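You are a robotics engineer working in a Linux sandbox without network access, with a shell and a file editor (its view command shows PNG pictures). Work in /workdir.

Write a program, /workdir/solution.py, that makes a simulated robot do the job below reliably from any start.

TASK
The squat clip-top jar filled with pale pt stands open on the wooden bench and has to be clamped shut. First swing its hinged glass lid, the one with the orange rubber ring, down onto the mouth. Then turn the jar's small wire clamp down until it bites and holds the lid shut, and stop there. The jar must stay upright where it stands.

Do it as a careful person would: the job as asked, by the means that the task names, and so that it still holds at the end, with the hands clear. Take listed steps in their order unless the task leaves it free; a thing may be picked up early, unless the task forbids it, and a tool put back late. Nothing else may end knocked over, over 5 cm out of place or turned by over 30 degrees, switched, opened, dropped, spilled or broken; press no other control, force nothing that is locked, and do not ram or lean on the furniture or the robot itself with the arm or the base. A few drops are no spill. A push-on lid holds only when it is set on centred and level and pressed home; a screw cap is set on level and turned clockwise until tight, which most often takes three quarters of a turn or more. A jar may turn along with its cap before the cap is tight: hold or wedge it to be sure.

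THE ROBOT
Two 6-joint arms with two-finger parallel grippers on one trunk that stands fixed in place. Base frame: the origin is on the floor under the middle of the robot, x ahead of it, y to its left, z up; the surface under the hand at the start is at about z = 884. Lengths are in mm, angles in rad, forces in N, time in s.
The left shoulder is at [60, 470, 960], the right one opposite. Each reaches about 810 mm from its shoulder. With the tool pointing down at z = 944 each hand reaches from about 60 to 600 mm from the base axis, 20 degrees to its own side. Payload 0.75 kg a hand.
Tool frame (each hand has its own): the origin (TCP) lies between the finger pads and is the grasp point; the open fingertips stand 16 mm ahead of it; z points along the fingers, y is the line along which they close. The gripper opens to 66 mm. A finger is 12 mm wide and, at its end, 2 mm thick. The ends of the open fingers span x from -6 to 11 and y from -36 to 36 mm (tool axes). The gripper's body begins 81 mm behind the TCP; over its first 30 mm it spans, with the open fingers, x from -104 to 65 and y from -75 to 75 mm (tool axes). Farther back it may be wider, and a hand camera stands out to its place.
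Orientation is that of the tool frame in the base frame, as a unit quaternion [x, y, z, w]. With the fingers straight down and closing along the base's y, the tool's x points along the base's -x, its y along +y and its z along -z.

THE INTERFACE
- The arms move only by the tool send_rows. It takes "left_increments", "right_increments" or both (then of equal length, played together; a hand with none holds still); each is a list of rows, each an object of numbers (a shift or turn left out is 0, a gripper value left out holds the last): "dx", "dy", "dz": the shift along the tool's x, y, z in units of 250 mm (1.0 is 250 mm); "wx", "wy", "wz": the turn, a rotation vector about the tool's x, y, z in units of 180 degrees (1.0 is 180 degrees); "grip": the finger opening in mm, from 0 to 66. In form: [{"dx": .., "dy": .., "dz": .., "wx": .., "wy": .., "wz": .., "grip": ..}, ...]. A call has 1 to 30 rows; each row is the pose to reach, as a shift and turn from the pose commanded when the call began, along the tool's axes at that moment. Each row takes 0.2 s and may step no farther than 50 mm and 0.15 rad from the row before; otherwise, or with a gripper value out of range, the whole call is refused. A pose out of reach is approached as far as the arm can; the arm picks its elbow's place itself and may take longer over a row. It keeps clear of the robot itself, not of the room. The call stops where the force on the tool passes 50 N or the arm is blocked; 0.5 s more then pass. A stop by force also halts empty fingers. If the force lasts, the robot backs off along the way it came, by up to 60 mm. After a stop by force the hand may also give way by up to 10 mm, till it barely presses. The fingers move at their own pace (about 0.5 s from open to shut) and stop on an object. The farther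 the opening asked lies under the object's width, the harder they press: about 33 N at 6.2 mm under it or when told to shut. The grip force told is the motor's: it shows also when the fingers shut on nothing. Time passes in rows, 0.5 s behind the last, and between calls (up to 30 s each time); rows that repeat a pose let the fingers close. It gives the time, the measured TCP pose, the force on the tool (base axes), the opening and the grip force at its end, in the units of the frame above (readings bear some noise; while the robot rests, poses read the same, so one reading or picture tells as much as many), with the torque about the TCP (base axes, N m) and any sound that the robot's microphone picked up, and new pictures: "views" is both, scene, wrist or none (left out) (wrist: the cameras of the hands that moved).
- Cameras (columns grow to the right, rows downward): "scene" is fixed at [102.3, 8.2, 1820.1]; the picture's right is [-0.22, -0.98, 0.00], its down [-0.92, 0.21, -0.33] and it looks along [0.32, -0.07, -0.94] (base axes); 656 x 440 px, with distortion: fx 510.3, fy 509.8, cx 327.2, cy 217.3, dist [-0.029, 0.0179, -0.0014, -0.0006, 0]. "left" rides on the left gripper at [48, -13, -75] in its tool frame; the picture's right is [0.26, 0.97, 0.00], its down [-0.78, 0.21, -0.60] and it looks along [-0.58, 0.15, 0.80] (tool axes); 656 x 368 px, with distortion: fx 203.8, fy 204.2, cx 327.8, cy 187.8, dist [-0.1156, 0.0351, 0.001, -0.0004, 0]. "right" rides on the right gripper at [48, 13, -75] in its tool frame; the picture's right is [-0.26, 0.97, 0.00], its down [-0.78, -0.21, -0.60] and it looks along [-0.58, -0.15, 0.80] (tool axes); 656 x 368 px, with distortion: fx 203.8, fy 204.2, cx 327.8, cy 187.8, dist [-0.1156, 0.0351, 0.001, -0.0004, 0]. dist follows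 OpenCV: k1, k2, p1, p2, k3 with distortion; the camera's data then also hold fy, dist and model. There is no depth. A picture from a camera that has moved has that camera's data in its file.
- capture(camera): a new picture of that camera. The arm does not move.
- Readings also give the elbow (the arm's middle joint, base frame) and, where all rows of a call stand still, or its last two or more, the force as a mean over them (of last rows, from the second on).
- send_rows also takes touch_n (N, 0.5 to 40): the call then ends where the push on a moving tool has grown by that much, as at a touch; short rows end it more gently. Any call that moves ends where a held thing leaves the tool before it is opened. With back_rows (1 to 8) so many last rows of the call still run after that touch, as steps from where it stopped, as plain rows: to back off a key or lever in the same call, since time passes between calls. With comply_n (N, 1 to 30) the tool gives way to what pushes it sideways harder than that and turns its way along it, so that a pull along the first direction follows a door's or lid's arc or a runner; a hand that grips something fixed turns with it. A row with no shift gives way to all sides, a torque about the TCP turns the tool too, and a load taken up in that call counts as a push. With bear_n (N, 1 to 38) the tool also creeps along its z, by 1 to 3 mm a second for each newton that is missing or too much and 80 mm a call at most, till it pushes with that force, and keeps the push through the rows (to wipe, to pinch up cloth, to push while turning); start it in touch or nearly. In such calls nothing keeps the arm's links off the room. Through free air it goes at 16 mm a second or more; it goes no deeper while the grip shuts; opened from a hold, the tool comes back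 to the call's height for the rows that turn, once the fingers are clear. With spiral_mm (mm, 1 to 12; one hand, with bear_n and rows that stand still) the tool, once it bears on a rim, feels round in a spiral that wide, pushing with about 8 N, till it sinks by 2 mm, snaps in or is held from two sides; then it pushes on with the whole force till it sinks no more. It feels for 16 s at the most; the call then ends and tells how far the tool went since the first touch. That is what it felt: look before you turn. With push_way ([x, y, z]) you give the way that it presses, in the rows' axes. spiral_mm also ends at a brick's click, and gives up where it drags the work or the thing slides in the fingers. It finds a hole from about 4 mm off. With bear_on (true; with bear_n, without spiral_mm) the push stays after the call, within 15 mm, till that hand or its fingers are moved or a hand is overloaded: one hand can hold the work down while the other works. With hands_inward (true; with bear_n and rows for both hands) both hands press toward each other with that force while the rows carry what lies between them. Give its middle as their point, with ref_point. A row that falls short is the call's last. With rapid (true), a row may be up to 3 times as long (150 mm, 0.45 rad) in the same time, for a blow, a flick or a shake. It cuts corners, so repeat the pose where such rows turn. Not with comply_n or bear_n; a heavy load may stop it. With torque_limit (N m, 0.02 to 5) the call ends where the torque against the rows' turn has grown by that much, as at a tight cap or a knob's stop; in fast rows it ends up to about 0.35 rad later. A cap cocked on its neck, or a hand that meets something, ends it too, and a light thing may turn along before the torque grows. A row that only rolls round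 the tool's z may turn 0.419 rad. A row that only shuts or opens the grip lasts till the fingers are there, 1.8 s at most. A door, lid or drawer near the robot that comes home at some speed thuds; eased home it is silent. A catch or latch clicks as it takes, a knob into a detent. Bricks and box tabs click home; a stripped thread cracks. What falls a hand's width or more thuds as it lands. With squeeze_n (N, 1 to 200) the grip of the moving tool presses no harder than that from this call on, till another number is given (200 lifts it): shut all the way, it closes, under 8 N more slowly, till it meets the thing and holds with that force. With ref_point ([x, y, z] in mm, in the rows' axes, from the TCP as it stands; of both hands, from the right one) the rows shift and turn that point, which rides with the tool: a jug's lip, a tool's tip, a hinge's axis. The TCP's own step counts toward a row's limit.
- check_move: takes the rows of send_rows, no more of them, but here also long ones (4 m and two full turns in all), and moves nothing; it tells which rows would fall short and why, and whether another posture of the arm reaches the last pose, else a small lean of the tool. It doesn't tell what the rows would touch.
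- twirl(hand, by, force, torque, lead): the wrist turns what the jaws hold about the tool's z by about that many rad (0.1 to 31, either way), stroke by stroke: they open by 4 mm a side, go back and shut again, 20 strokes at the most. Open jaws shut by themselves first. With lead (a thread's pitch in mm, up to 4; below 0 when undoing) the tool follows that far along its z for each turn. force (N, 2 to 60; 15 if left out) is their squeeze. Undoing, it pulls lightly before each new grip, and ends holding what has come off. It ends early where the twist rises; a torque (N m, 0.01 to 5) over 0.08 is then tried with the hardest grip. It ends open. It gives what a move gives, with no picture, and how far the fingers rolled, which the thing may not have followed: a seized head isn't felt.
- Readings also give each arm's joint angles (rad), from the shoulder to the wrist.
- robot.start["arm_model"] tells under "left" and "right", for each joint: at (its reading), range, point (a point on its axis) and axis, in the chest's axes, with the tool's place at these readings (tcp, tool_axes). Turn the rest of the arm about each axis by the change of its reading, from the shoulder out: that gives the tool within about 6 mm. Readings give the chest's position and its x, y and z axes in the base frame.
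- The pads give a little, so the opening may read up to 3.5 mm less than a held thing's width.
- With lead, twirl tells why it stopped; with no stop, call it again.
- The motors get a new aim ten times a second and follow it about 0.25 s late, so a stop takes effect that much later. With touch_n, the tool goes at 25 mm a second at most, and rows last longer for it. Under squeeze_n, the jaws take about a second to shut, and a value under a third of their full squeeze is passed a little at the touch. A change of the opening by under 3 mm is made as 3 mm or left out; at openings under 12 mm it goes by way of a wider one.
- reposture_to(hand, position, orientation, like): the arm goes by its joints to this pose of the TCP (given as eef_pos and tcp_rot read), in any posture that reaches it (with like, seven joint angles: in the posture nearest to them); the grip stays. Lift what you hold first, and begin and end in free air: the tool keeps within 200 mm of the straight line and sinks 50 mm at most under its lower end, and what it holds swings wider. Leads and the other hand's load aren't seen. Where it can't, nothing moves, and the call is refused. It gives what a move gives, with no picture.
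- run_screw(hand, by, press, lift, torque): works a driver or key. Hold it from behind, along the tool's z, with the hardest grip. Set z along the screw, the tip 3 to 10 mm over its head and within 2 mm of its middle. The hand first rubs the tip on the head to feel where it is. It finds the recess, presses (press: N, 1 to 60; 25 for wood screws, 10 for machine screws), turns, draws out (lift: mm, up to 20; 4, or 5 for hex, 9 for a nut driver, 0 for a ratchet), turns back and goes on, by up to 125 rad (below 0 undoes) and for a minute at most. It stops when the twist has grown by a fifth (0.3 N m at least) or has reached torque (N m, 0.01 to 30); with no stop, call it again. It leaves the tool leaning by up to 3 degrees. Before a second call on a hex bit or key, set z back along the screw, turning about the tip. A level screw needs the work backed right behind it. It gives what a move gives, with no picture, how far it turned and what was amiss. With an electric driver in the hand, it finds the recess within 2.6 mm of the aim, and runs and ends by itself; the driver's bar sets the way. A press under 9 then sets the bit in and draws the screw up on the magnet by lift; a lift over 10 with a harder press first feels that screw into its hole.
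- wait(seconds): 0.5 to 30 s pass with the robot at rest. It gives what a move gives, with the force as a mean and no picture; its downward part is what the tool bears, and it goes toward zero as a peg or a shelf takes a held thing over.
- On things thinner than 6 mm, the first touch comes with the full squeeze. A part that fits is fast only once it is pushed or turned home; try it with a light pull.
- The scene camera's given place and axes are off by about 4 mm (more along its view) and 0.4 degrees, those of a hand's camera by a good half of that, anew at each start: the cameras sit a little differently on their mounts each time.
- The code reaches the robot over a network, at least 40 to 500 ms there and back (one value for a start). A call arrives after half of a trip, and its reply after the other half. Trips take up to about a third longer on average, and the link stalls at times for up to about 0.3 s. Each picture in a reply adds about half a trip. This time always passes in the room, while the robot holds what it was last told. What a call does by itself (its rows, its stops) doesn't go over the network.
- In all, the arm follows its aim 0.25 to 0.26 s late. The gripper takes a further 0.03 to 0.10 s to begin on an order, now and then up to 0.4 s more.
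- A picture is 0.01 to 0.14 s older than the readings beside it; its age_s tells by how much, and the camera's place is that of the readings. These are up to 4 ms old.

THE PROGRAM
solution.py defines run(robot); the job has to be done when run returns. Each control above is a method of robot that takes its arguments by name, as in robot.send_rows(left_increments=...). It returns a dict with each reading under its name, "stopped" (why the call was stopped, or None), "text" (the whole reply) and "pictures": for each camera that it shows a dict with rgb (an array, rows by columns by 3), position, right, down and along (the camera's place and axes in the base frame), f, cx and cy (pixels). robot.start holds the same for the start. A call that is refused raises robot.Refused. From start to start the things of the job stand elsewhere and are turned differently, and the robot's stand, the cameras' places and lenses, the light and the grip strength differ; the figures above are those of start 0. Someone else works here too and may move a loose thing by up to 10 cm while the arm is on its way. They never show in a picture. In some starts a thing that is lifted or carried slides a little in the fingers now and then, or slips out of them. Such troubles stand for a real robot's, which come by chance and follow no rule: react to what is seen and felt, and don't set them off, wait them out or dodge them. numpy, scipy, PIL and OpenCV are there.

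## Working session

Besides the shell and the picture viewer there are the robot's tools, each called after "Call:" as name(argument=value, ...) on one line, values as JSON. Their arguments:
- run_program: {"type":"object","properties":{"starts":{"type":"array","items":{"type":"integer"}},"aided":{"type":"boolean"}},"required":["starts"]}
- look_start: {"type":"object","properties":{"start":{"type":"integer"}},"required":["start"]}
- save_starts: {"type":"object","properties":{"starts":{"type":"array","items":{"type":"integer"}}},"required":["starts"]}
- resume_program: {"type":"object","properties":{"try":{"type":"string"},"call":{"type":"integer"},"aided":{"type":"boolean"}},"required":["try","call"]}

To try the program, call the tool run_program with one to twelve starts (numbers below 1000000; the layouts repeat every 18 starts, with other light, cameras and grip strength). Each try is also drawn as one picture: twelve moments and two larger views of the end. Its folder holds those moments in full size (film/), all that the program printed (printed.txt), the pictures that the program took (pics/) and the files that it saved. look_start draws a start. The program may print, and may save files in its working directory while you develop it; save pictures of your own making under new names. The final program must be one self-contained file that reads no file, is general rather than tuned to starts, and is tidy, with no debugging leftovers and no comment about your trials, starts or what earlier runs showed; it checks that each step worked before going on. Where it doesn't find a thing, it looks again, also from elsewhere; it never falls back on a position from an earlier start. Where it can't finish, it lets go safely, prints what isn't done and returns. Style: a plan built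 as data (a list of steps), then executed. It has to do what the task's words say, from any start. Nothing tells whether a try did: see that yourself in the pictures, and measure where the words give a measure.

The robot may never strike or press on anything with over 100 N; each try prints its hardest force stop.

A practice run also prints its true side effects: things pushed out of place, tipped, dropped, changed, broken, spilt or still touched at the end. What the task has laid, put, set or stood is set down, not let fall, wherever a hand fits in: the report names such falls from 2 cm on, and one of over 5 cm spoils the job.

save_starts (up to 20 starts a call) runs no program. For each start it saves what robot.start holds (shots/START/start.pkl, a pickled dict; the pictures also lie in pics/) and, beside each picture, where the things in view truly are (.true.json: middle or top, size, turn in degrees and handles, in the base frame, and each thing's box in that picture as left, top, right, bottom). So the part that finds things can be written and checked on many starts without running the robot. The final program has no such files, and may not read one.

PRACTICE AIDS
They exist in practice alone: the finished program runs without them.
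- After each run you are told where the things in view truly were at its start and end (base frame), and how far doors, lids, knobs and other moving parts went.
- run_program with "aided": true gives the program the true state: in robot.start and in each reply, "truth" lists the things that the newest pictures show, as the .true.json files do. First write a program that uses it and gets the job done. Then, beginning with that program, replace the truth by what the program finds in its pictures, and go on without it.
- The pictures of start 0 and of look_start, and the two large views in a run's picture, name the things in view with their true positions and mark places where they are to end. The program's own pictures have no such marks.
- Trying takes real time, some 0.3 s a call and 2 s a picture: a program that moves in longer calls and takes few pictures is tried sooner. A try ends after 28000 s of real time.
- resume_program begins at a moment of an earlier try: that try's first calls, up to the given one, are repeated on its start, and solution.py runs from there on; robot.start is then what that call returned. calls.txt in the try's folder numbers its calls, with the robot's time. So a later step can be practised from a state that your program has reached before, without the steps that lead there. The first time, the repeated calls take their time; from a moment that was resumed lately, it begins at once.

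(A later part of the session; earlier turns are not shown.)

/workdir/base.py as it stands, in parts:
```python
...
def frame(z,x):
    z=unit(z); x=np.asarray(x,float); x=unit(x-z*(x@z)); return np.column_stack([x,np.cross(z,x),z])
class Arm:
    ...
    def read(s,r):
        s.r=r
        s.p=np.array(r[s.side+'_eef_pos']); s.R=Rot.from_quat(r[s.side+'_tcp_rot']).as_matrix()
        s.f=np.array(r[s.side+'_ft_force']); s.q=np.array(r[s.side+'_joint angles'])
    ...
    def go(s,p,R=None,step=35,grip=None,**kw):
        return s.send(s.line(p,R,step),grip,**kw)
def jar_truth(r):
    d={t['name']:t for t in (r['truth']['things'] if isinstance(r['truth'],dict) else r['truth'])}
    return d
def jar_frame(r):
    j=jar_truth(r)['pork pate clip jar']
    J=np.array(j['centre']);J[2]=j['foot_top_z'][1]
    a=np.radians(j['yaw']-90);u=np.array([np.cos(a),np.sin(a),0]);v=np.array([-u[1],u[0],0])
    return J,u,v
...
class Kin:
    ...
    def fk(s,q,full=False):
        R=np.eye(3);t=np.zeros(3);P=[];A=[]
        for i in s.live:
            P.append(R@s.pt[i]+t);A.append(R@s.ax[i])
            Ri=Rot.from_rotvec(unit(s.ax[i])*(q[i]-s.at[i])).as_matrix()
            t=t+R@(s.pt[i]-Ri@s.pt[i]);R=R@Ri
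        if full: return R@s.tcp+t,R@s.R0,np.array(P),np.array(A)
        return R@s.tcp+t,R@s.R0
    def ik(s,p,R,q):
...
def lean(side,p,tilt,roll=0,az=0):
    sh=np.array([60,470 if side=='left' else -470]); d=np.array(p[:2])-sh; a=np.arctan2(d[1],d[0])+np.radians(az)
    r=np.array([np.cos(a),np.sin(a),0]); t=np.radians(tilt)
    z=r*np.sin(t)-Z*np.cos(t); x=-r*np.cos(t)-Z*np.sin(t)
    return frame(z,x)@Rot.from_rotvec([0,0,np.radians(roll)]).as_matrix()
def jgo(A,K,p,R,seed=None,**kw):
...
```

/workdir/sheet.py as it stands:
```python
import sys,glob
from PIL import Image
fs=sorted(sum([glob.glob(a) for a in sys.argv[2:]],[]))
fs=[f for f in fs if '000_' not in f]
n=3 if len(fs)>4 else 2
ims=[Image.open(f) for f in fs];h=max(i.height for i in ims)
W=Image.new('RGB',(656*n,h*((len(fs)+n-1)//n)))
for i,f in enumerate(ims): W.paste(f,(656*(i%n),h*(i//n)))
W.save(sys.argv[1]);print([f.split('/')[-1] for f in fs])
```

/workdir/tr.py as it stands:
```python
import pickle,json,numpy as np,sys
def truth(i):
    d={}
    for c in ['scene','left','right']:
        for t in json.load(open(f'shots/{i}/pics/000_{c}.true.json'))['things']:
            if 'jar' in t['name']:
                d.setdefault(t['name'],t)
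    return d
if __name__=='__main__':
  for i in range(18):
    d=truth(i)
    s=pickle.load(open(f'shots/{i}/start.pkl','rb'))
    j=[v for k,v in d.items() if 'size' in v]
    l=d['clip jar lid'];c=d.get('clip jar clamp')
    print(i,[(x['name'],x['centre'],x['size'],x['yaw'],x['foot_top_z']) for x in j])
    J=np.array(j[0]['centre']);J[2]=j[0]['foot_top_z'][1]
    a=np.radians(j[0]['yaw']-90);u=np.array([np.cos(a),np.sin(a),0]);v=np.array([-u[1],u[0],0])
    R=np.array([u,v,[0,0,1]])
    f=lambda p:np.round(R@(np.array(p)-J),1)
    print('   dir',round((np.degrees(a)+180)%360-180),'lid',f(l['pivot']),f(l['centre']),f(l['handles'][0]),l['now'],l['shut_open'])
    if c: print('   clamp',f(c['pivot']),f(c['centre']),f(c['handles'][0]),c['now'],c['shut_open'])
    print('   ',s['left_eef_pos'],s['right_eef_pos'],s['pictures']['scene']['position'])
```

```bash
cd /workdir; cat > cam.py <<'E'
import numpy as np, cv2
from scipy.spatial.transform import Rotation as Rot
def axes(pic):
    M=np.column_stack([pic['right'],pic['down'],pic['along']]); U,_,V=np.linalg.svd(M); return U@V
def proj_c(pic,Pc):
    x=Pc[...,0]/Pc[...,2];y=Pc[...,1]/Pc[...,2];k1,k2,p1,p2,k3=pic['dist'];r=x*x+y*y;g=1+r*(k1+r*(k2+r*k3))
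    return np.stack([pic['f']*(x*g+2*p1*x*y+p2*(r+2*x*x))+pic['cx'],pic['fy']*(y*g+p1*(r+2*y*y)+2*p2*x*y)+pic['cy']],-1)
def proj(pic,P): return proj_c(pic,(np.asarray(P,float)-pic['position'])@axes(pic))
E
python3 -c "
from tr import *
from cam import *
from PIL import Image
import os
ids=sorted(map(int,os.listdir('shots')))
W=Image.new('RGB',(240*8,240*5))
for n,i in enumerate(ids):
    d=truth(i);j=d['pork pate clip jar'];l=d['clip jar lid'];c=d['clip jar clamp']
    s=pickle.load(open(f'shots/{i}/start.pkl','rb'));p=s['pictures']['scene']
    if i>17:print(i,i%18,j['centre'],j['size'],j['yaw'],l['now'],c['now'],p['position'],p['f'],p['rgb'].shape,s['pictures']['left']['f'])
    x,y=proj(p,l['pivot']).astype(int)
    W.paste(Image.fromarray(p['rgb']).crop((x-80,y-80,x+80,y+80)).resize((240,240),Image.LANCZOS),(240*(n%8),240*(n//8)))
W.save('pics/s.png')
"
```

```text
Traceback (most recent call last):
  File "<string>", line 9, in <module>
    d=truth(i);j=d['pork pate clip jar'];l=d['clip jar lid'];c=d['clip jar clamp']
                 ~^^^^^^^^^^^^^^^^^^^^^^
KeyError: 'pork pate clip jar'
```

View /workdir/pics/s.png

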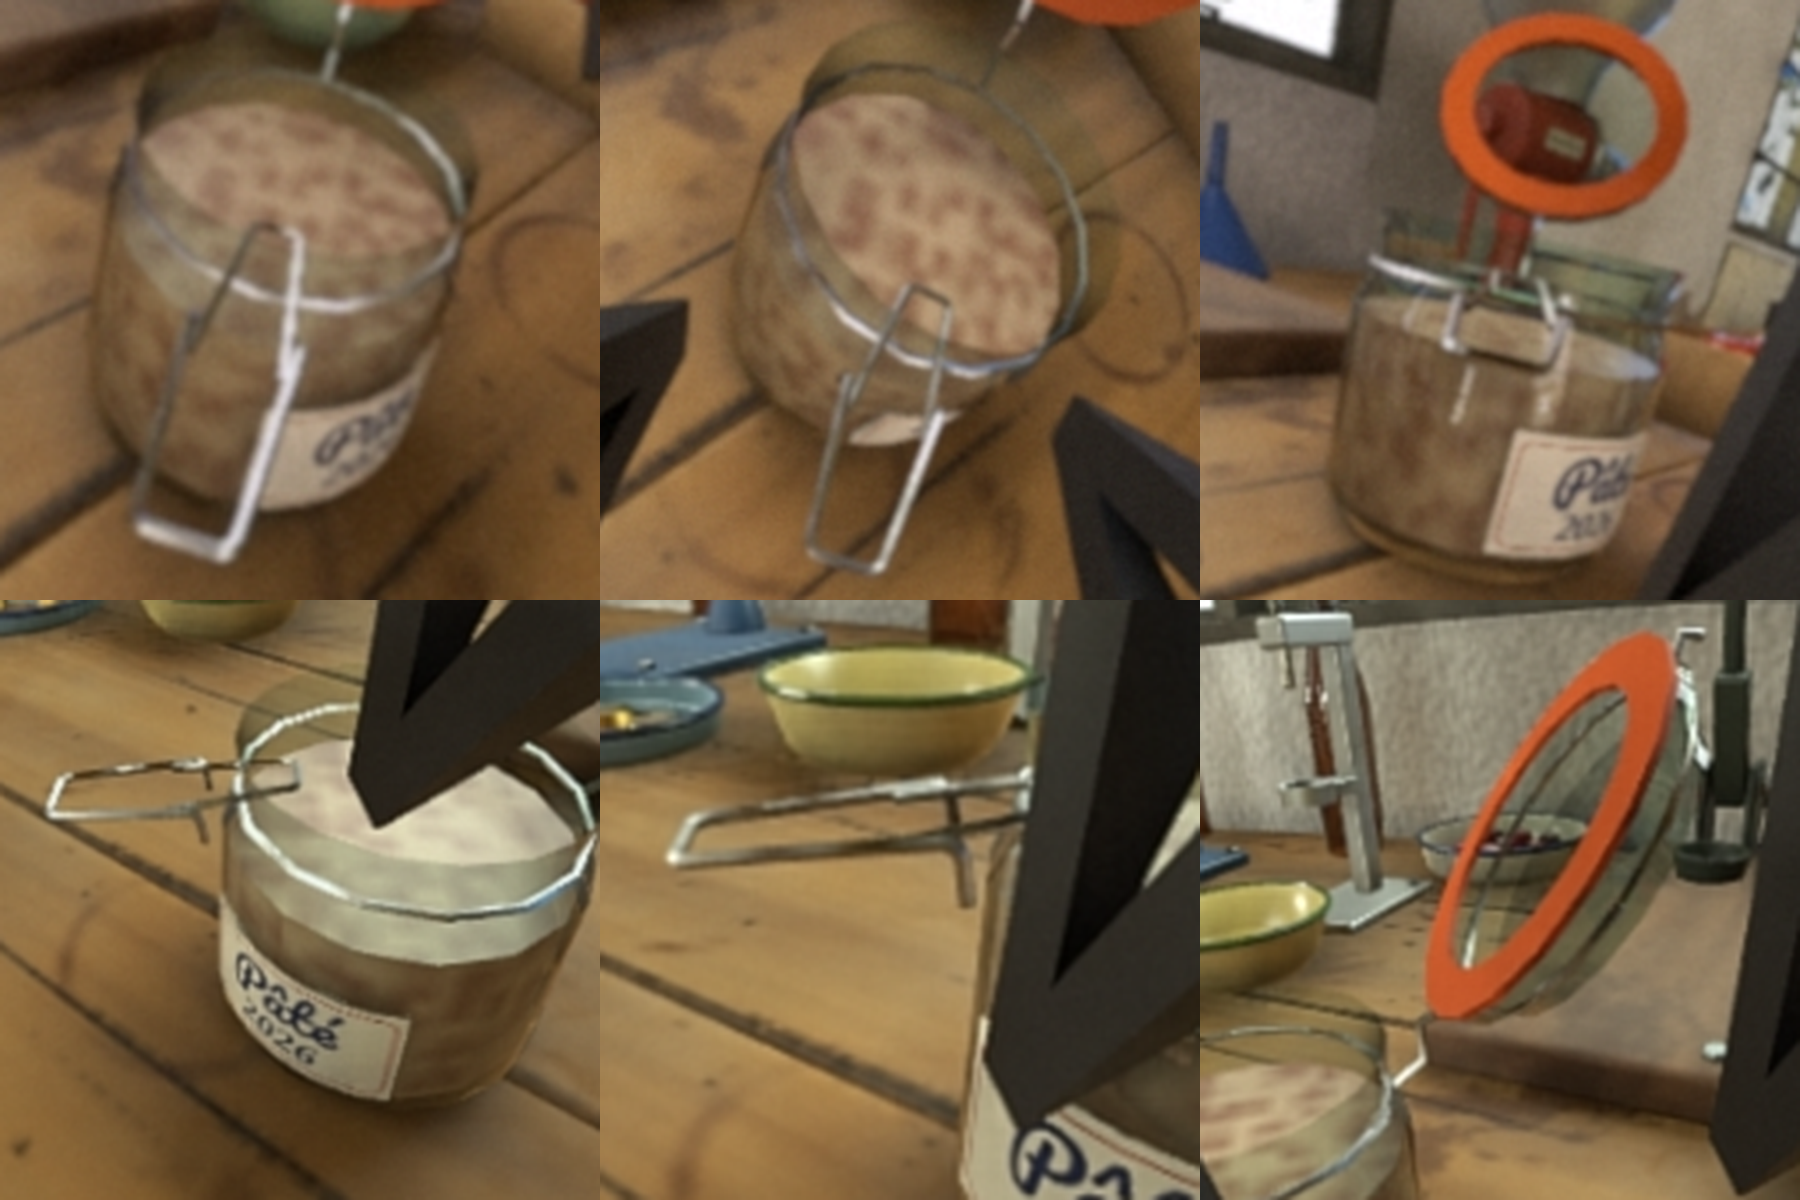

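```bash
cd /workdir; python3 -c "
from tr import *
from cam import *
from PIL import Image
import os
ids=sorted(map(int,os.listdir('shots')))
W=Image.new('RGB',(200*8,200*5))
for n,i in enumerate(ids):
    d=truth(i);j=d.get('pork pate clip jar',{});l=d.get('clip jar lid',{});c=d.get('clip jar clamp',{})
    s=pickle.load(open(f'shots/{i}/start.pkl','rb'));p=s['pictures']['scene']
    if i>17:print(i,i%18,j.get('centre'),j.get('size'),j.get('yaw'),l.get('now'),c.get('now'),p['position'],p['f'],p['rgb'].shape,s['pictures']['left']['f'])
    x,y=proj(p,l['pivot']).astype(int) if l else (328,220)
    W.paste(Image.fromarray(p['rgb']).crop((x-80,y-80,x+80,y+80)).resize((200,200),Image.LANCZOS),(200*(n%8),200*(n//8)))
W.save('pics/s.png')
"
```

```text
18 0 None None None 125.0 80.0 [-352.5  807.3 1926.8] 571.4 (440, 656, 3) 203.8
19 1 [506.0, -40.0, 913.0] [90.0, 90.0, 85.0] 66.0 125.0 80.0 [ 831.6 -164.5 1691.8] 506.9 (440, 656, 3) 203.8
20 2 [434.0, -44.0, 929.0] [90.0, 90.0, 85.0] 104.0 125.0 80.0 [ 546.4   71.5 1879.6] 542.7 (440, 656, 3) 203.8
21 3 [450.0, -10.0, 930.0] [90.0, 90.0, 85.0] -172.0 125.0 80.0 [  -6.5 -299.  1921.3] 537.4 (440, 656, 3) 203.8
22 4 [440.0, -5.0, 930.0] [90.0, 90.0, 85.0] 133.0 125.0 80.0 [ 577.9   84.5 1783.3] 505.3 (440, 656, 3) 203.8
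23 5 [408.0, -210.0, 916.0] [90.0, 90.0, 85.0] -120.0 125.0 80.0 [ 751.4  569.9 1665.7] 559.4 (440, 656, 3) 203.8
24 6 [497.0, -35.0, 926.0] [90.0, 90.0, 85.0] -131.0 125.0 80.0 [ -15.5 -827.4 1653.2] 459.0 (440, 656, 3) 203.8
25 7 [451.0, 17.0, 927.0] [90.0, 90.0, 85.0] 54.0 125.0 80.0 [ 573.7    5.7 1797.4] 513.2 (440, 656, 3) 203.8
26 8 None None None 125.0 80.0 [ 377.3  533.4 1600.1] 571.4 (440, 656, 3) 203.8
27 9 [378.0, 96.0, 923.0] [90.0, 90.0, 85.0] 111.0 125.0 80.0 [ 137.9   21.4 1911.3] 544.1 (440, 656, 3) 203.8
28 10 [406.0, 15.0, 930.0] [90.0, 90.0, 85.0] 52.0 125.0 80.0 [3.8970e+02 1.4000e+00 1.8326e+03] 499.8 (440, 656, 3) 203.8
29 11 [427.0, -4.0, 931.0] [90.0, 90.0, 85.0] -124.0 125.0 80.0 [ 510.8 -126.8 1811.9] 571.4 (440, 656, 3) 203.8
30 12 [409.0, -159.0, 928.0] [90.0, 90.0, 85.0] 95.0 125.0 80.0 [ 713.6  667.6 1554. ] 571.4 (440, 656, 3) 203.8
31 13 [486.0, -34.0, 921.0] [90.0, 90.0, 85.0] -3.0 125.0 80.0 [ 598.7  278.4 1861.6] 571.4 (440, 656, 3) 203.8
32 14 [444.0, 85.0, 926.0] [90.0, 90.0, 85.0] -66.0 125.0 80.0 [ 766.6 -597.  1632.6] 571.4 (440, 656, 3) 203.8
33 15 [442.0, 3.0, 916.0] [90.0, 90.0, 85.0] -104.0 125.0 80.0 [ 236.9  -26.1 1838.9] 491.7 (440, 656, 3) 203.8
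34 16 [416.0, -57.0, 915.0] [90.0, 90.0, 85.0] 132.0 125.0 80.0 [  58.7  137.8 1864.8] 568.7 (440, 656, 3) 203.8
35 17 [536.0, 26.0, 925.0] [90.0, 90.0, 85.0] 158.0 125.0 80.0 [ 346.7   24.5 1904.6] 571.4 (440, 656, 3) 203.8
50001 15 [442.0, 3.0, 916.0] [90.0, 90.0, 85.0] -104.0 125.0 80.0 [ 488.8  -44.6 1825.6] 535.2 (440, 656, 3) 203.8
777777 15 [442.0, 3.0, 916.0] [90.0, 90.0, 85.0] -104.0 125.0 80.0 [  46.8  -38.2 1786.6] 496.7 (440, 656, 3) 203.8
```

View /workdir/pics/s.png

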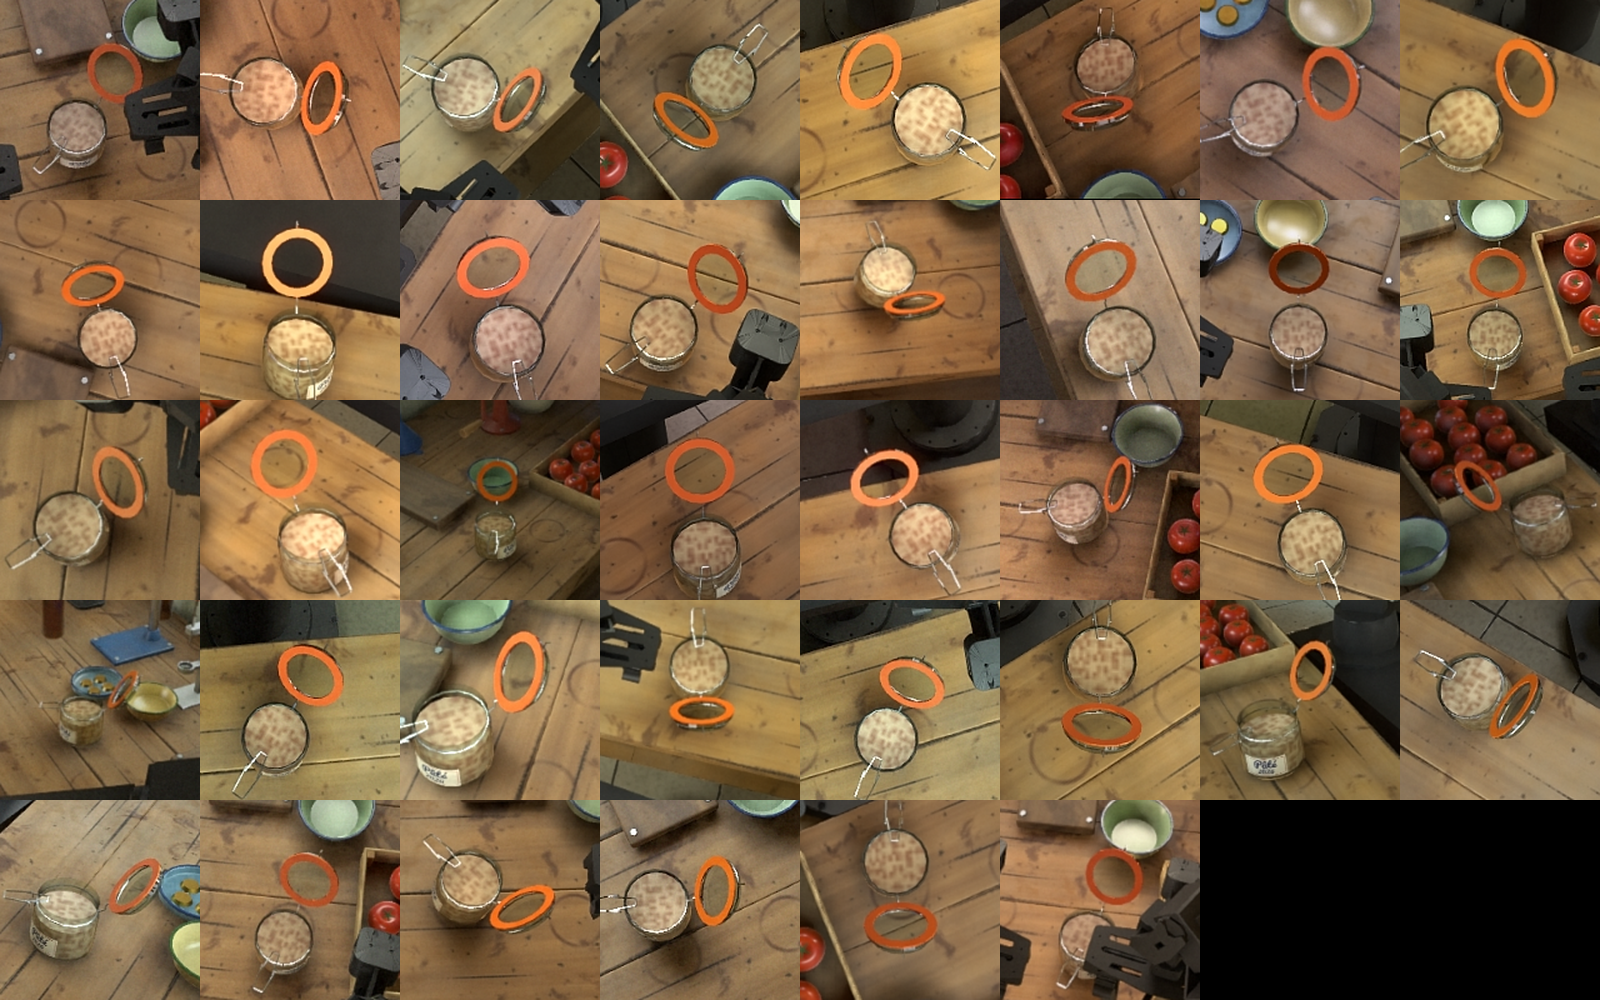

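```bash
cd /workdir; cat > fit0.py <<'E'
from cam import *
from base import *
from scipy.optimize import least_squares
from scipy import ndimage as ni
log=pickle.load(open('runs/003_start0/log.pkl','rb'))
th=np.linspace(0,2*np.pi,73)
def circ(r,z): return np.c_[r*np.cos(th),r*np.sin(th),z+0*th]
def lid(P,a): 
    h=np.array([-50,0,2.]); return (P-h)@Rot.from_rotvec([0,-np.radians(a),0]).as_matrix().T+h
def clamp(P,a): 
    h=np.array([50,0,-14.]); return (P-h)@Rot.from_rotvec([0,-np.radians(a),0]).as_matrix().T+h
curves=[lid(circ(42,1),125),lid(circ(31,1),125),circ(43,-14),circ(41,0),circ(45,-85),circ(39,-24),clamp(np.array([[52,9,-14],[52,9,-54],[52,-9,-54],[52,-9,-14.]]),80)]
W=Image.new('RGB',(1800,1200));n=0
J,u,v=jar_frame(log[0]);Rj=np.column_stack([u,v,Z])
for k in [0,1,4,7,9,10]:
    pic=list(log[k]['pictures'].values())[0]
    c=proj(pic,J-u*10).astype(int);s=130;S=600/2/s
    im=np.array(Image.fromarray(pic['rgb']).crop((c[0]-s,c[1]-s,c[0]+s,c[1]+s)).resize((600,600),Image.LANCZOS))
    for C in curves:
        q=(proj(pic,C@Rj.T+J)+.5-(c-s))*S-.5
        cv2.polylines(im,[np.round(q*16).astype(np.int32)],False,(0,255,255),1,cv2.LINE_AA,4)
    W.paste(Image.fromarray(im),(600*(n%3),600*(n//3)));n+=1
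W.save('pics/s.png')
E
python3 fit0.py
```

```text
(no output)
```

View /workdir/pics/s.png

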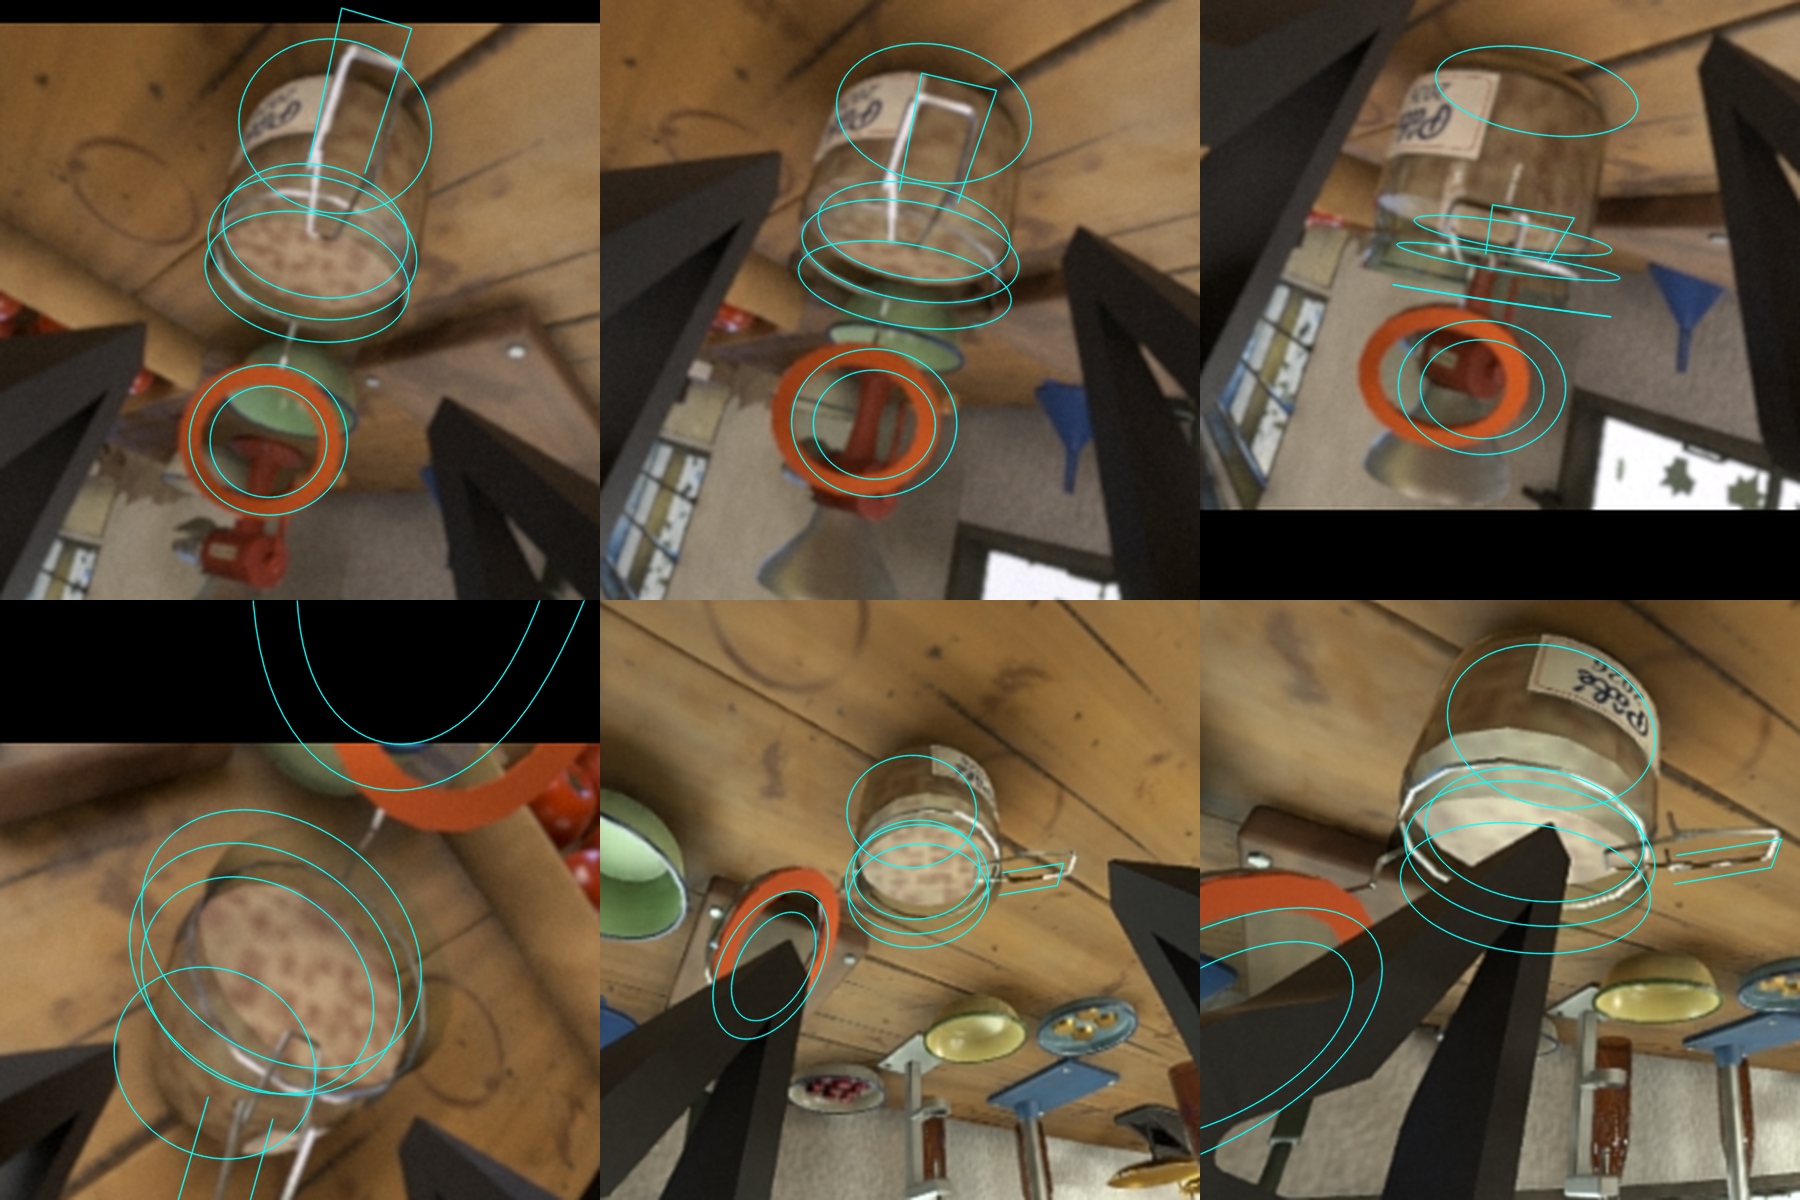

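```bash
cd /workdir; cat >> base.py <<'E'
def state(r):
    d=jar_truth(r); j=d.get('pork pate clip jar',{})
    return 'lid %s clamp %s jar %s yaw %s tilt %s %s'%(d.get('clip jar lid',{}).get('now'),d.get('clip jar clamp',{}).get('now'),j.get('centre'),j.get('yaw'),j.get('tilt'),[l for l in r['text'].split('\n') if not l.startswith(('left','right','chest','t:'))])
E
cat base.py > solution.py; cat >> solution.py <<'E'
def run(robot):
    J,u,v=jar_frame(robot.start)
    L=Arm(robot,'left');Rr=Arm(robot,'right')
    K=Kin(robot.start,'left');KR=Kin(robot.start,'right')
    p=J+u*130+Z*60
    jgo(L,K,p,lean('left',p,30))
    def lp(a,s=70,n=20):
        a=np.radians(a); return J+u*(-50+s*np.cos(a)-n*np.sin(a))+Z*(2+s*np.sin(a)+n*np.cos(a))
    R=frame(-v*np.sin(.9)-Z*np.cos(.9)+u*.2,u)
    jgo(Rr,KR,lp(150)+Z*90+v*50-R[:,2]*16,R,grip=0)
    r=Rr.go(lp(150)-R[:,2]*16,views='both');print(state(r))
    for a in range(140,-1,-10):
        r=Rr.go(lp(a)-R[:,2]*16,step=4,views='both' if a in(100,40,0) else 'none');print(a,state(r))
    r=Rr.go(lp(0)+Z*60+v*80-R[:,2]*16,grip=66,views='both');print(state(r))
    r=robot.capture(camera='left');print(state(r))
    def cp(a,s=34,n=6):
        a=np.radians(a); return J+u*(50+s*np.sin(a)+n*np.cos(a))+Z*(-14-s*np.cos(a)+n*np.sin(a))
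    R=lean('left',p,40)
    r=L.go(cp(80)+Z*25-R[:,2]*16,R,grip=0,views='wrist')
    for a in range(90,-21,-10):
        r=L.go(cp(a)-R[:,2]*16,step=3,views='wrist' if a in(70,30,0) else 'none');print(a,state(r))
    r=L.go(cp(0)+u*50+Z*30-R[:,2]*16,grip=66,views='both');print(state(r))
E
```

```text
(no output)
```

Call:
run_program(starts=[0], aided=true)

```text
start 0: the program ran to its end; ended at 53 s after 34 calls; force stops 0; side effects: none; picture: runs/005_start0/film.png
truly, at the start (base frame, mm): clip jar lid middle [465.0, -146.0, 1008.0], turned to 125.0 degrees (shut 0.0, open 125.0); clip jar clamp middle [375.0, -22.0, 953.0], turned to 80.0 degrees (shut 0.0, open 80.0); pork pate clip jar middle [416.0, -78.0, 926.0], turned -144.0 degrees; tomato middle [393.0, -350.0, 912.0], turned -96.0 degrees; tomato middle [326.0, -367.0, 911.0], turned -126.0 degrees; tomato middle [456.0, -378.0, 912.0], turned 12.0 degrees; tomato middle [401.0, -419.0, 911.0], turned 172.0 degrees; tomato middle [333.0, -442.0, 911.0], turned 5.0 degrees; kernel bowl middle [567.0, -249.0, 907.0], turned -178.0 degrees; crown cap middle [531.0, 242.0, 891.0], turned -178.0 degrees; tomato middle [386.0, -486.0, 913.0], turned -56.0 degrees; tomato tray middle [390.0, -485.0, 909.0], turned -88.0 degrees; tomato middle [322.0, -511.0, 912.0], turned -174.0 degrees; crown cap middle [530.0, 279.0, 891.0], turned -178.0 degrees; tomato middle [460.0, -477.0, 912.0], turned 54.0 degrees; crown cap dish middle [549.0, 261.0, 893.0], turned -178.0 degrees
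truly, at the end (base frame, mm): clip jar lid middle [485.0, -108.0, 1008.0], turned to 125.0 degrees (shut 0.0, open 125.0); clip jar clamp middle [341.0, -54.0, 952.0], turned to 77.6 degrees (shut 0.0, open 80.0); pork pate clip jar middle [406.0, -78.0, 926.0], turned -110.0 degrees; crown cap middle [531.0, 242.0, 891.0], turned -178.0 degrees; stoned cherry dish middle [614.0, 133.0, 902.0], turned -178.0 degrees; tomato middle [393.0, -350.0, 912.0], turned -96.0 degrees; tomato middle [326.0, -367.0, 911.0], turned -126.0 degrees; crown cap middle [568.0, 243.0, 891.0], turned -178.0 degrees; crown cap dish middle [549.0, 261.0, 893.0], turned -178.0 degrees; crown cap middle [530.0, 279.0, 891.0], turned -178.0 degrees; kernel bowl middle [567.0, -249.0, 907.0], turned -178.0 degrees; tomato middle [456.0, -378.0, 912.0], turned 12.0 degrees; crown cap middle [567.0, 280.0, 891.0], turned -178.0 degrees; tomato middle [401.0, -419.0, 911.0], turned 172.0 degrees; tomato middle [333.0, -442.0, 911.0], turned 5.0 degrees; cherry stoner plunger middle [699.0, 136.0, 1139.0], slid to -0.0 (shut 0.0, open 58.0)
truly, parts that move: clip jar lid turns from 0 (shut) to 125 (open) degrees: 125 at the start, 123.8 to 125 on the way, 125 at the end; clip jar clamp turns from 0 (shut) to 80 (open) degrees: 80 at the start, 77.6 to 80 on the way, 77.6 at the end; cherry stoner plunger slides from 0 (shut) to 58 (open) mm: -0 at the start, -0 to -0 on the way, -0 at the end; tomato mill crank turns from 0 (shut) to 360 (open) degrees: -0 at the start, -0 to -0 on the way, -0 at the end
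6.6] q [ 1.002  0.305  0.     1.609  0.01   0.522 -0.019] None
80 lid 125.0 clamp 78.8 jar [395.0, -37.0, 926.0] yaw -125.0 tilt 0 []
left cmd [361.1  -1.3 961.3] err [-0.8 -0.2  8.3] [-0.4 -0.4 -0.3] f [ 0.7 -2.8  6.5] q [ 1.002  0.311  0.     1.62   0.01   0.504 -0.019] None
70 lid 125.0 clamp 78.8 jar [395.0, -37.0, 926.0] yaw -125.0 tilt 0 []
left cmd [362.   -2.6 955.5] err [-0.7 -0.5  7.6] [-0.3 -0.2 -0.2] f [ 1.9 -1.2  6.4] q [ 1.002  0.325  0.     1.621  0.012  0.49  -0.019] None
60 lid 125.0 clamp 78.8 jar [396.0, -38.0, 926.0] yaw -125.0 tilt 0 []
left cmd [363.5  -4.7 950. ] err [-1.6  0.6  6.7] [-0.1 -0.2 -0.3] f [-1.4  0.4  5.1] q [ 1.002  0.339  0.     1.621  0.012  0.48  -0.019] None
50 lid 125.0 clamp 78.8 jar [398.0, -40.0, 926.0] yaw -125.0 tilt 0 []
left cmd [365.6  -7.5 945.1] err [-2.4  1.1 10.7] [-0.6 -0.5 -0.2] f [-9.1 11.8  5.6] q [ 1.002  0.344  0.     1.62   0.012  0.468 -0.019] None
40 lid 125.0 clamp 78.8 jar [399.0, -42.0, 926.0] yaw -125.0 tilt 0 []
left cmd [368.1 -10.9 940.8] err [-1.4 -0.3 14.9] [-1.2 -0.8 -0.2] f [-7.  11.6  6.4] q [ 1.002  0.36   0.     1.602  0.016  0.459 -0.023] None
30 lid 125.0 clamp 78.8 jar [403.0, -47.0, 926.0] yaw -125.0 tilt 0 []
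left cmd [371.  -14.9 937.4] err [-1.1 -1.1 18. ] [-1.4 -1.  -0.2] f [-8.4 10.7  9.1] q [ 1.     0.375  0.     1.581  0.016  0.459 -0.024] None
20 lid 125.0 clamp 78.7 jar [406.0, -52.0, 926.0] yaw -125.0 tilt 0 []
left cmd [374.2 -19.3 934.8] err [-0.4 -2.3 20.7] [-1.8 -1.2 -0.2] f [-8.6 11.3  8.4] q [ 1.     0.394  0.     1.553  0.017  0.459 -0.024] None
10 lid 125.0 clamp 78.7 jar [410.0, -57.0, 926.0] yaw -125.0 tilt 0 []
left cmd [377.6 -24.  933.3] err [-0.1 -2.5 22.1] [-2.  -1.4 -0.3] f [-8.3 11.7  7.6] q [ 1.     0.412  0.     1.527  0.017  0.464 -0.028] None
0 lid 125.0 clamp 78.7 jar [414.0, -62.0, 926.0] yaw -125.0 tilt 0 []
left cmd [381.1 -28.8 932.7] err [-0.2 -2.6 22.8] [-2.  -1.4 -0.3] f [-9.1 11.4  7.8] q [ 0.998  0.431  0.     1.497  0.017  0.471 -0.028] None
-10 lid 125.0 clamp 78.7 jar [417.0, -67.0, 926.0] yaw -125.0 tilt 0 []
left cmd [384.6 -33.7 933.3] err [-0.2 -2.  22.2] [-2.  -1.3 -0.2] f [-9.7 13.2  7.9] q [ 0.998  0.449  0.     1.466  0.019  0.487 -0.03 ] None
-20 lid 125.0 clamp 78.7 jar [421.0, -72.0, 926.0] yaw -125.0 tilt 0 []
left cmd [348.2  16.5 963.3] err [  2.7   0.1 -10.4] [0.9 0.9 0.1] f [ 10.4 -13.   -0.3] q [ 0.997  0.279  0.     1.714  0.021  0.471 -0.026] None
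lid 125.0 clamp 77.6 jar [406.0, -78.0, 926.0] yaw -110.0 tilt 0 []
```

```bash
cd /workdir; d=$(ls -d runs/* | tail -1); cut -c1-125 $d/printed.txt | sed 's/ q \[.*//'; python3 sheet.py pics/s.png "$d/pics/*.png"
```

```text
left cmd [ 339.6   27.2 1029. ] err [ -0.5  -1.2 -10.2] [1.2 1.  0.4] f [  9.5 -16.9   3.8]
right cmd [ 438.4 -214.7 1088.4] err [ 1.3  2.7 -6.3] [-0.6  1.   0.5] f [15.1  6.7  4.2]
right cmd [ 478.8 -185.3  998.4] err [-0.5 -1.4  7.5] [ 0.2 -0.5  0. ] f [ 0.  -1.8  3.9]
lid 123.8 clamp 78.8 jar [395.0, -44.0, 926.0] yaw -130.0 tilt 0 []
right cmd [ 476.4 -182.  1010.4] err [-1.7 -2.5 -9.3] [-0.5  1.1 -0.3] f [-5.9 -2.6 -6.7]
140 lid 125.0 clamp 78.8 jar [395.0, -43.0, 926.0] yaw -130.0 tilt 0 []
right cmd [ 472.7 -177.  1021.5] err [  0.1  -1.9 -16. ] [-0.8  1.8 -0.2] f [ 1.2  1.  -8.8]
130 lid 125.0 clamp 78.8 jar [395.0, -43.0, 926.0] yaw -130.0 tilt 0 []
right cmd [ 468.  -170.5 1031.4] err [  0.2  -1.7 -16.8] [-0.8  1.9  0.1] f [ -0.8  -0.3 -10.3]
120 lid 125.0 clamp 78.8 jar [395.0, -43.0, 926.0] yaw -130.0 tilt 0 []
right cmd [ 462.4 -162.8 1039.7] err [ -0.   -1.8 -16.9] [-0.9  1.8  0.1] f [-0.2  0.2 -9.9]
110 lid 125.0 clamp 78.8 jar [395.0, -43.0, 926.0] yaw -130.0 tilt 0 []
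right cmd [ 456.  -154.  1046.2] err [  0.3  -1.7 -16.2] [-0.9  1.8  0.1] f [-0.5  0.  -9.9]
100 lid 125.0 clamp 78.8 jar [395.0, -43.0, 926.0] yaw -130.0 tilt 0 []
right cmd [ 449.  -144.4 1050.8] err [ -0.   -2.4 -16.9] [-1.1  1.9  0.2] f [ 0.9 -1.  -8.7]
90 lid 125.0 clamp 78.8 jar [396.0, -40.0, 926.0] yaw -127.0 tilt 0 []
right cmd [ 441.7 -134.3 1053.2] err [ -0.2  -1.7 -16.8] [-1.2  1.9  0.2] f [ 0.7 -1.4 -7.8]
80 lid 125.0 clamp 78.8 jar [396.0, -38.0, 926.0] yaw -125.0 tilt 0 []
right cmd [ 434.3 -124.  1053.4] err [ -0.5  -1.3 -15.2] [-1.1  1.8  0.1] f [-1.7 -2.6 -7. ]
70 lid 125.0 clamp 78.8 jar [395.0, -37.0, 926.0] yaw -125.0 tilt 0 []
right cmd [ 426.9 -113.9 1051.4] err [ -0.5  -1.7 -12.4] [-1.   1.4  0.1] f [-0.6 -2.6 -5.4]
60 lid 125.0 clamp 78.8 jar [395.0, -37.0, 926.0] yaw -125.0 tilt 0 []
right cmd [ 419.8 -104.2 1047.2] err [-0.5 -1.6 -6.4] [-0.6  0.8  0.1] f [-2.2 -2.8 -2.7]
50 lid 125.0 clamp 78.8 jar [395.0, -37.0, 926.0] yaw -125.0 tilt 0 []
right cmd [ 413.3  -95.2 1041.1] err [-0.3 -1.3  2.5] [0.1 0.1 0.1] f [-1.5 -3.6  2.5]
40 lid 125.0 clamp 78.8 jar [395.0, -37.0, 926.0] yaw -125.0 tilt 0 []
right cmd [ 407.5  -87.3 1033.1] err [ 1.1 -0.3  8.1] [ 0.5 -0.4 -0.1] f [3.7 1.2 7.1]
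30 lid 125.0 clamp 78.8 jar [395.0, -37.0, 926.0] yaw -125.0 tilt 0 []
right cmd [ 402.6  -80.5 1023.5] err [ 0.8 -0.5  7.9] [ 0.5 -0.3  0. ] f [3.1 1.8 7.3]
20 lid 125.0 clamp 78.8 jar [395.0, -37.0, 926.0] yaw -125.0 tilt 0 []
right cmd [ 398.8  -75.3 1012.6] err [ 1.  -0.7  8.6] [ 0.5 -0.3  0. ] f [3.1 1.2 6.4]
10 lid 125.0 clamp 78.8 jar [395.0, -37.0, 926.0] yaw -125.0 tilt 0 []
right cmd [ 396.1  -71.6 1000.8] err [ 1.4 -0.2  7.8] [ 0.5 -0.3  0. ] f [2.8 1.4 7.5]
0 lid 125.0 clamp 78.8 jar [395.0, -37.0, 926.0] yaw -125.0 tilt 0 []
right cmd [ 331.4 -118.6 1060.8] err [ 3.9  3.1 -4.5] [-0.4  0.2 -0.3] f [ 9.7 10.4  1.9]
lid 125.0 clamp 78.8 jar [395.0, -37.0, 926.0] yaw -125.0 tilt 0 []
lid 125.0 clamp 78.8 jar [395.0, -37.0, 926.0] yaw -125.0 tilt 0 ['taken']
left cmd [ 3.608e+02 -9.000e-01  9.923e+02] err [-1.   0.6  7.9] [-0.4 -0.4 -0.3] f [ 1.2 -2.6  6.7]
left cmd [361.1  -1.3 973.3] err [-0.8 -0.2  8.2] [-0.4 -0.4 -0.3] f [ 0.9 -3.4  7.2]
90 lid 125.0 clamp 78.8 jar [395.0, -37.0, 926.0] yaw -125.0 tilt 0 []
left cmd [ 3.608e+02 -9.000e-01  9.673e+02] err [-0.4 -0.4  8.1] [-0.4 -0.4 -0.3] f [ 1.3 -4.1  6.6]
80 lid 125.0 clamp 78.8 jar [395.0, -37.0, 926.0] yaw -125.0 tilt 0 []
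left cmd [361.1  -1.3 961.3] err [-0.8 -0.2  8.3] [-0.4 -0.4 -0.3] f [ 0.7 -2.8  6.5]
70 lid 125.0 clamp 78.8 jar [395.0, -37.0, 926.0] yaw -125.0 tilt 0 []
left cmd [362.   -2.6 955.5] err [-0.7 -0.5  7.6] [-0.3 -0.2 -0.2] f [ 1.9 -1.2  6.4]
60 lid 125.0 clamp 78.8 jar [396.0, -38.0, 926.0] yaw -125.0 tilt 0 []
left cmd [363.5  -4.7 950. ] err [-1.6  0.6  6.7] [-0.1 -0.2 -0.3] f [-1.4  0.4  5.1]
50 lid 125.0 clamp 78.8 jar [398.0, -40.0, 926.0] yaw -125.0 tilt 0 []
left cmd [365.6  -7.5 945.1] err [-2.4  1.1 10.7] [-0.6 -0.5 -0.2] f [-9.1 11.8  5.6]
40 lid 125.0 clamp 78.8 jar [399.0, -42.0, 926.0] yaw -125.0 tilt 0 []
left cmd [368.1 -10.9 940.8] err [-1.4 -0.3 14.9] [-1.2 -0.8 -0.2] f [-7.  11.6  6.4]
30 lid 125.0 clamp 78.8 jar [403.0, -47.0, 926.0] yaw -125.0 tilt 0 []
left cmd [371.  -14.9 937.4] err [-1.1 -1.1 18. ] [-1.4 -1.  -0.2] f [-8.4 10.7  9.1]
20 lid 125.0 clamp 78.7 jar [406.0, -52.0, 926.0] yaw -125.0 tilt 0 []
left cmd [374.2 -19.3 934.8] err [-0.4 -2.3 20.7] [-1.8 -1.2 -0.2] f [-8.6 11.3  8.4]
10 lid 125.0 clamp 78.7 jar [410.0, -57.0, 926.0] yaw -125.0 tilt 0 []
left cmd [377.6 -24.  933.3] err [-0.1 -2.5 22.1] [-2.  -1.4 -0.3] f [-8.3 11.7  7.6]
0 lid 125.0 clamp 78.7 jar [414.0, -62.0, 926.0] yaw -125.0 tilt 0 []
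left cmd [381.1 -28.8 932.7] err [-0.2 -2.6 22.8] [-2.  -1.4 -0.3] f [-9.1 11.4  7.8]
-10 lid 125.0 clamp 78.7 jar [417.0, -67.0, 926.0] yaw -125.0 tilt 0 []
left cmd [384.6 -33.7 933.3] err [-0.2 -2.  22.2] [-2.  -1.3 -0.2] f [-9.7 13.2  7.9]
-20 lid 125.0 clamp 78.7 jar [421.0, -72.0, 926.0] yaw -125.0 tilt 0 []
left cmd [348.2  16.5 963.3] err [  2.7   0.1 -10.4] [0.9 0.9 0.1] f [ 10.4 -13.   -0.3]
lid 125.0 clamp 77.6 jar [406.0, -78.0, 926.0] yaw -110.0 tilt 0 []
['004_right.png', '004_scene.png', '010_right.png', '010_scene.png', '017_right.png', '017_scene.png', '021_right.png', '021_scene.png', '022_right.png', '022_scene.png', '023_left.png', '024_left.png', '028_left.png', '033_left.png', '036_left.png', '040_left.png', '040_scene.png']
```

```bash
cd /workdir; d=$(ls -d runs/* | tail -1); python3 sheet.py pics/s.png "$d/pics/004*.png" "$d/pics/028*.png" "$d/pics/036*.png"
```

```text
['004_right.png', '004_scene.png', '028_left.png', '036_left.png']
```

View /workdir/pics/s.png

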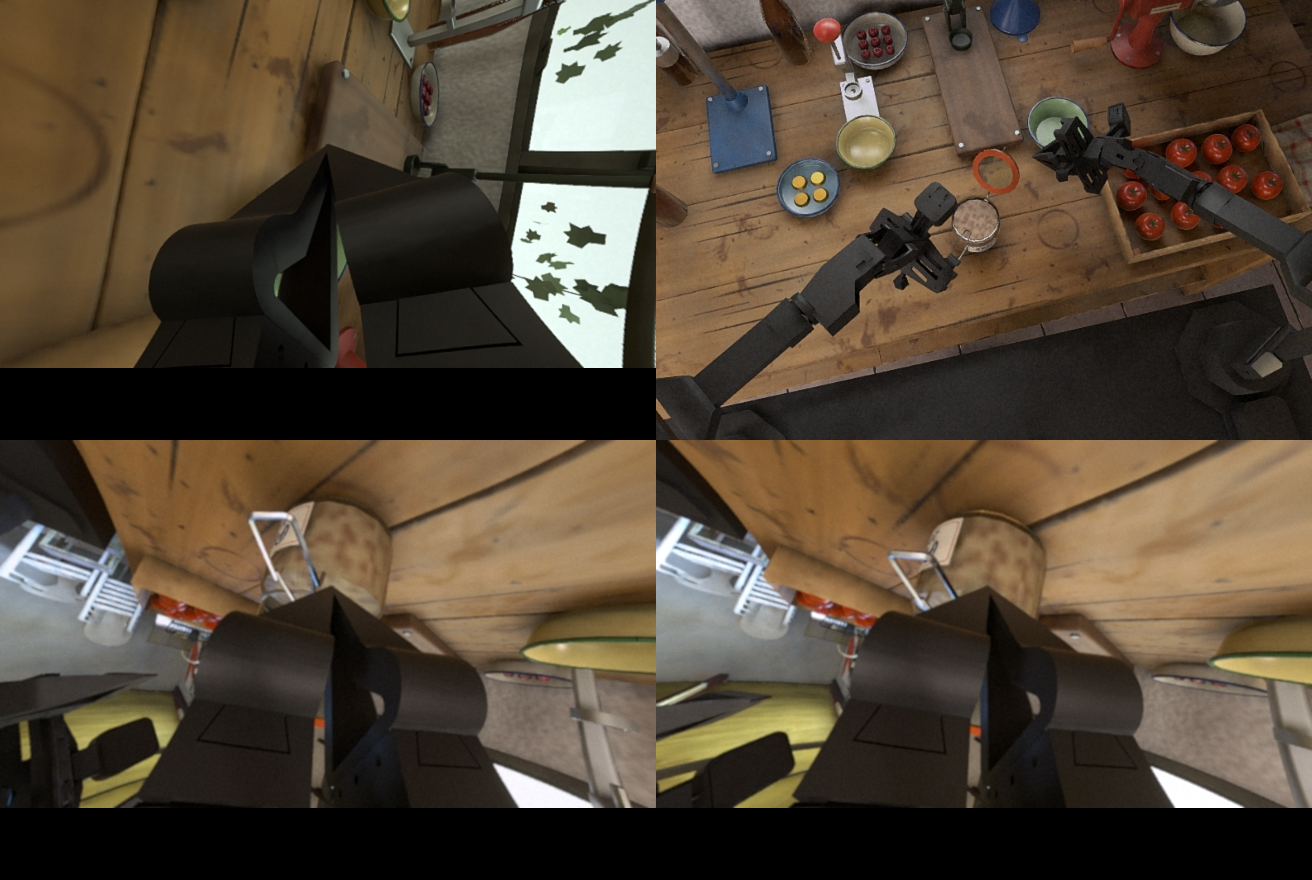

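```bash
cd /workdir; cat base.py > solution.py; cat >> solution.py <<'E'
def run(robot):
    rng=np.random.default_rng(0); log=[]
    for side in ('left','right'):
        A=Arm(robot,side);K=Kin(robot.start,side)
        p=np.array([330,60*(1 if side=='left' else -1),1170.])
        if side=='left':
            B=Arm(robot,'right');jgo(B,Kin(robot.start,'right'),[300,-450,1160],B.cR)
        else: A=B
        jgo(A,K,p,lean(side,p,50))
        q0=K.ik(A.cp,A.cR,A.q)
        for i in range(24):
            q=q0+rng.uniform(-1,1,7)*[.12,.08,0,.1,.3,.2,.3]
            qp=A.q.copy()
            p,R=K.fk(q); jgo(A,K,p,Rot.from_matrix(R).as_matrix())
            log.append((side,K.ik(A.cp,A.cR,A.q),qp,A.q.copy(),A.f,A.p,A.R,K.fk(A.q)))
            if i%6==0:
                qp=A.q.copy();A.read(robot.wait(seconds=2));print('creep',(A.q-qp).round(3))
        p=np.array([300,450*(1 if side=='left' else -1),1160.]);jgo(A,K,p,lean(side,p,10))
    pickle.dump(log,open('log.pkl','wb'))
E
python3 -c "
from PIL import Image
W=Image.new('RGB',(1312,1040))
for i,f in enumerate(['006_left','008_left']):
    im=Image.open('runs/003_start0/pics/'+f+'.png').point(lambda v:255*(v/255)**.5).crop((0,108,656,368)).resize((1312,520),Image.LANCZOS)
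    W.paste(im,(0,520*i))
W.save('pics/s.png')"
```

```text
(no output)
```

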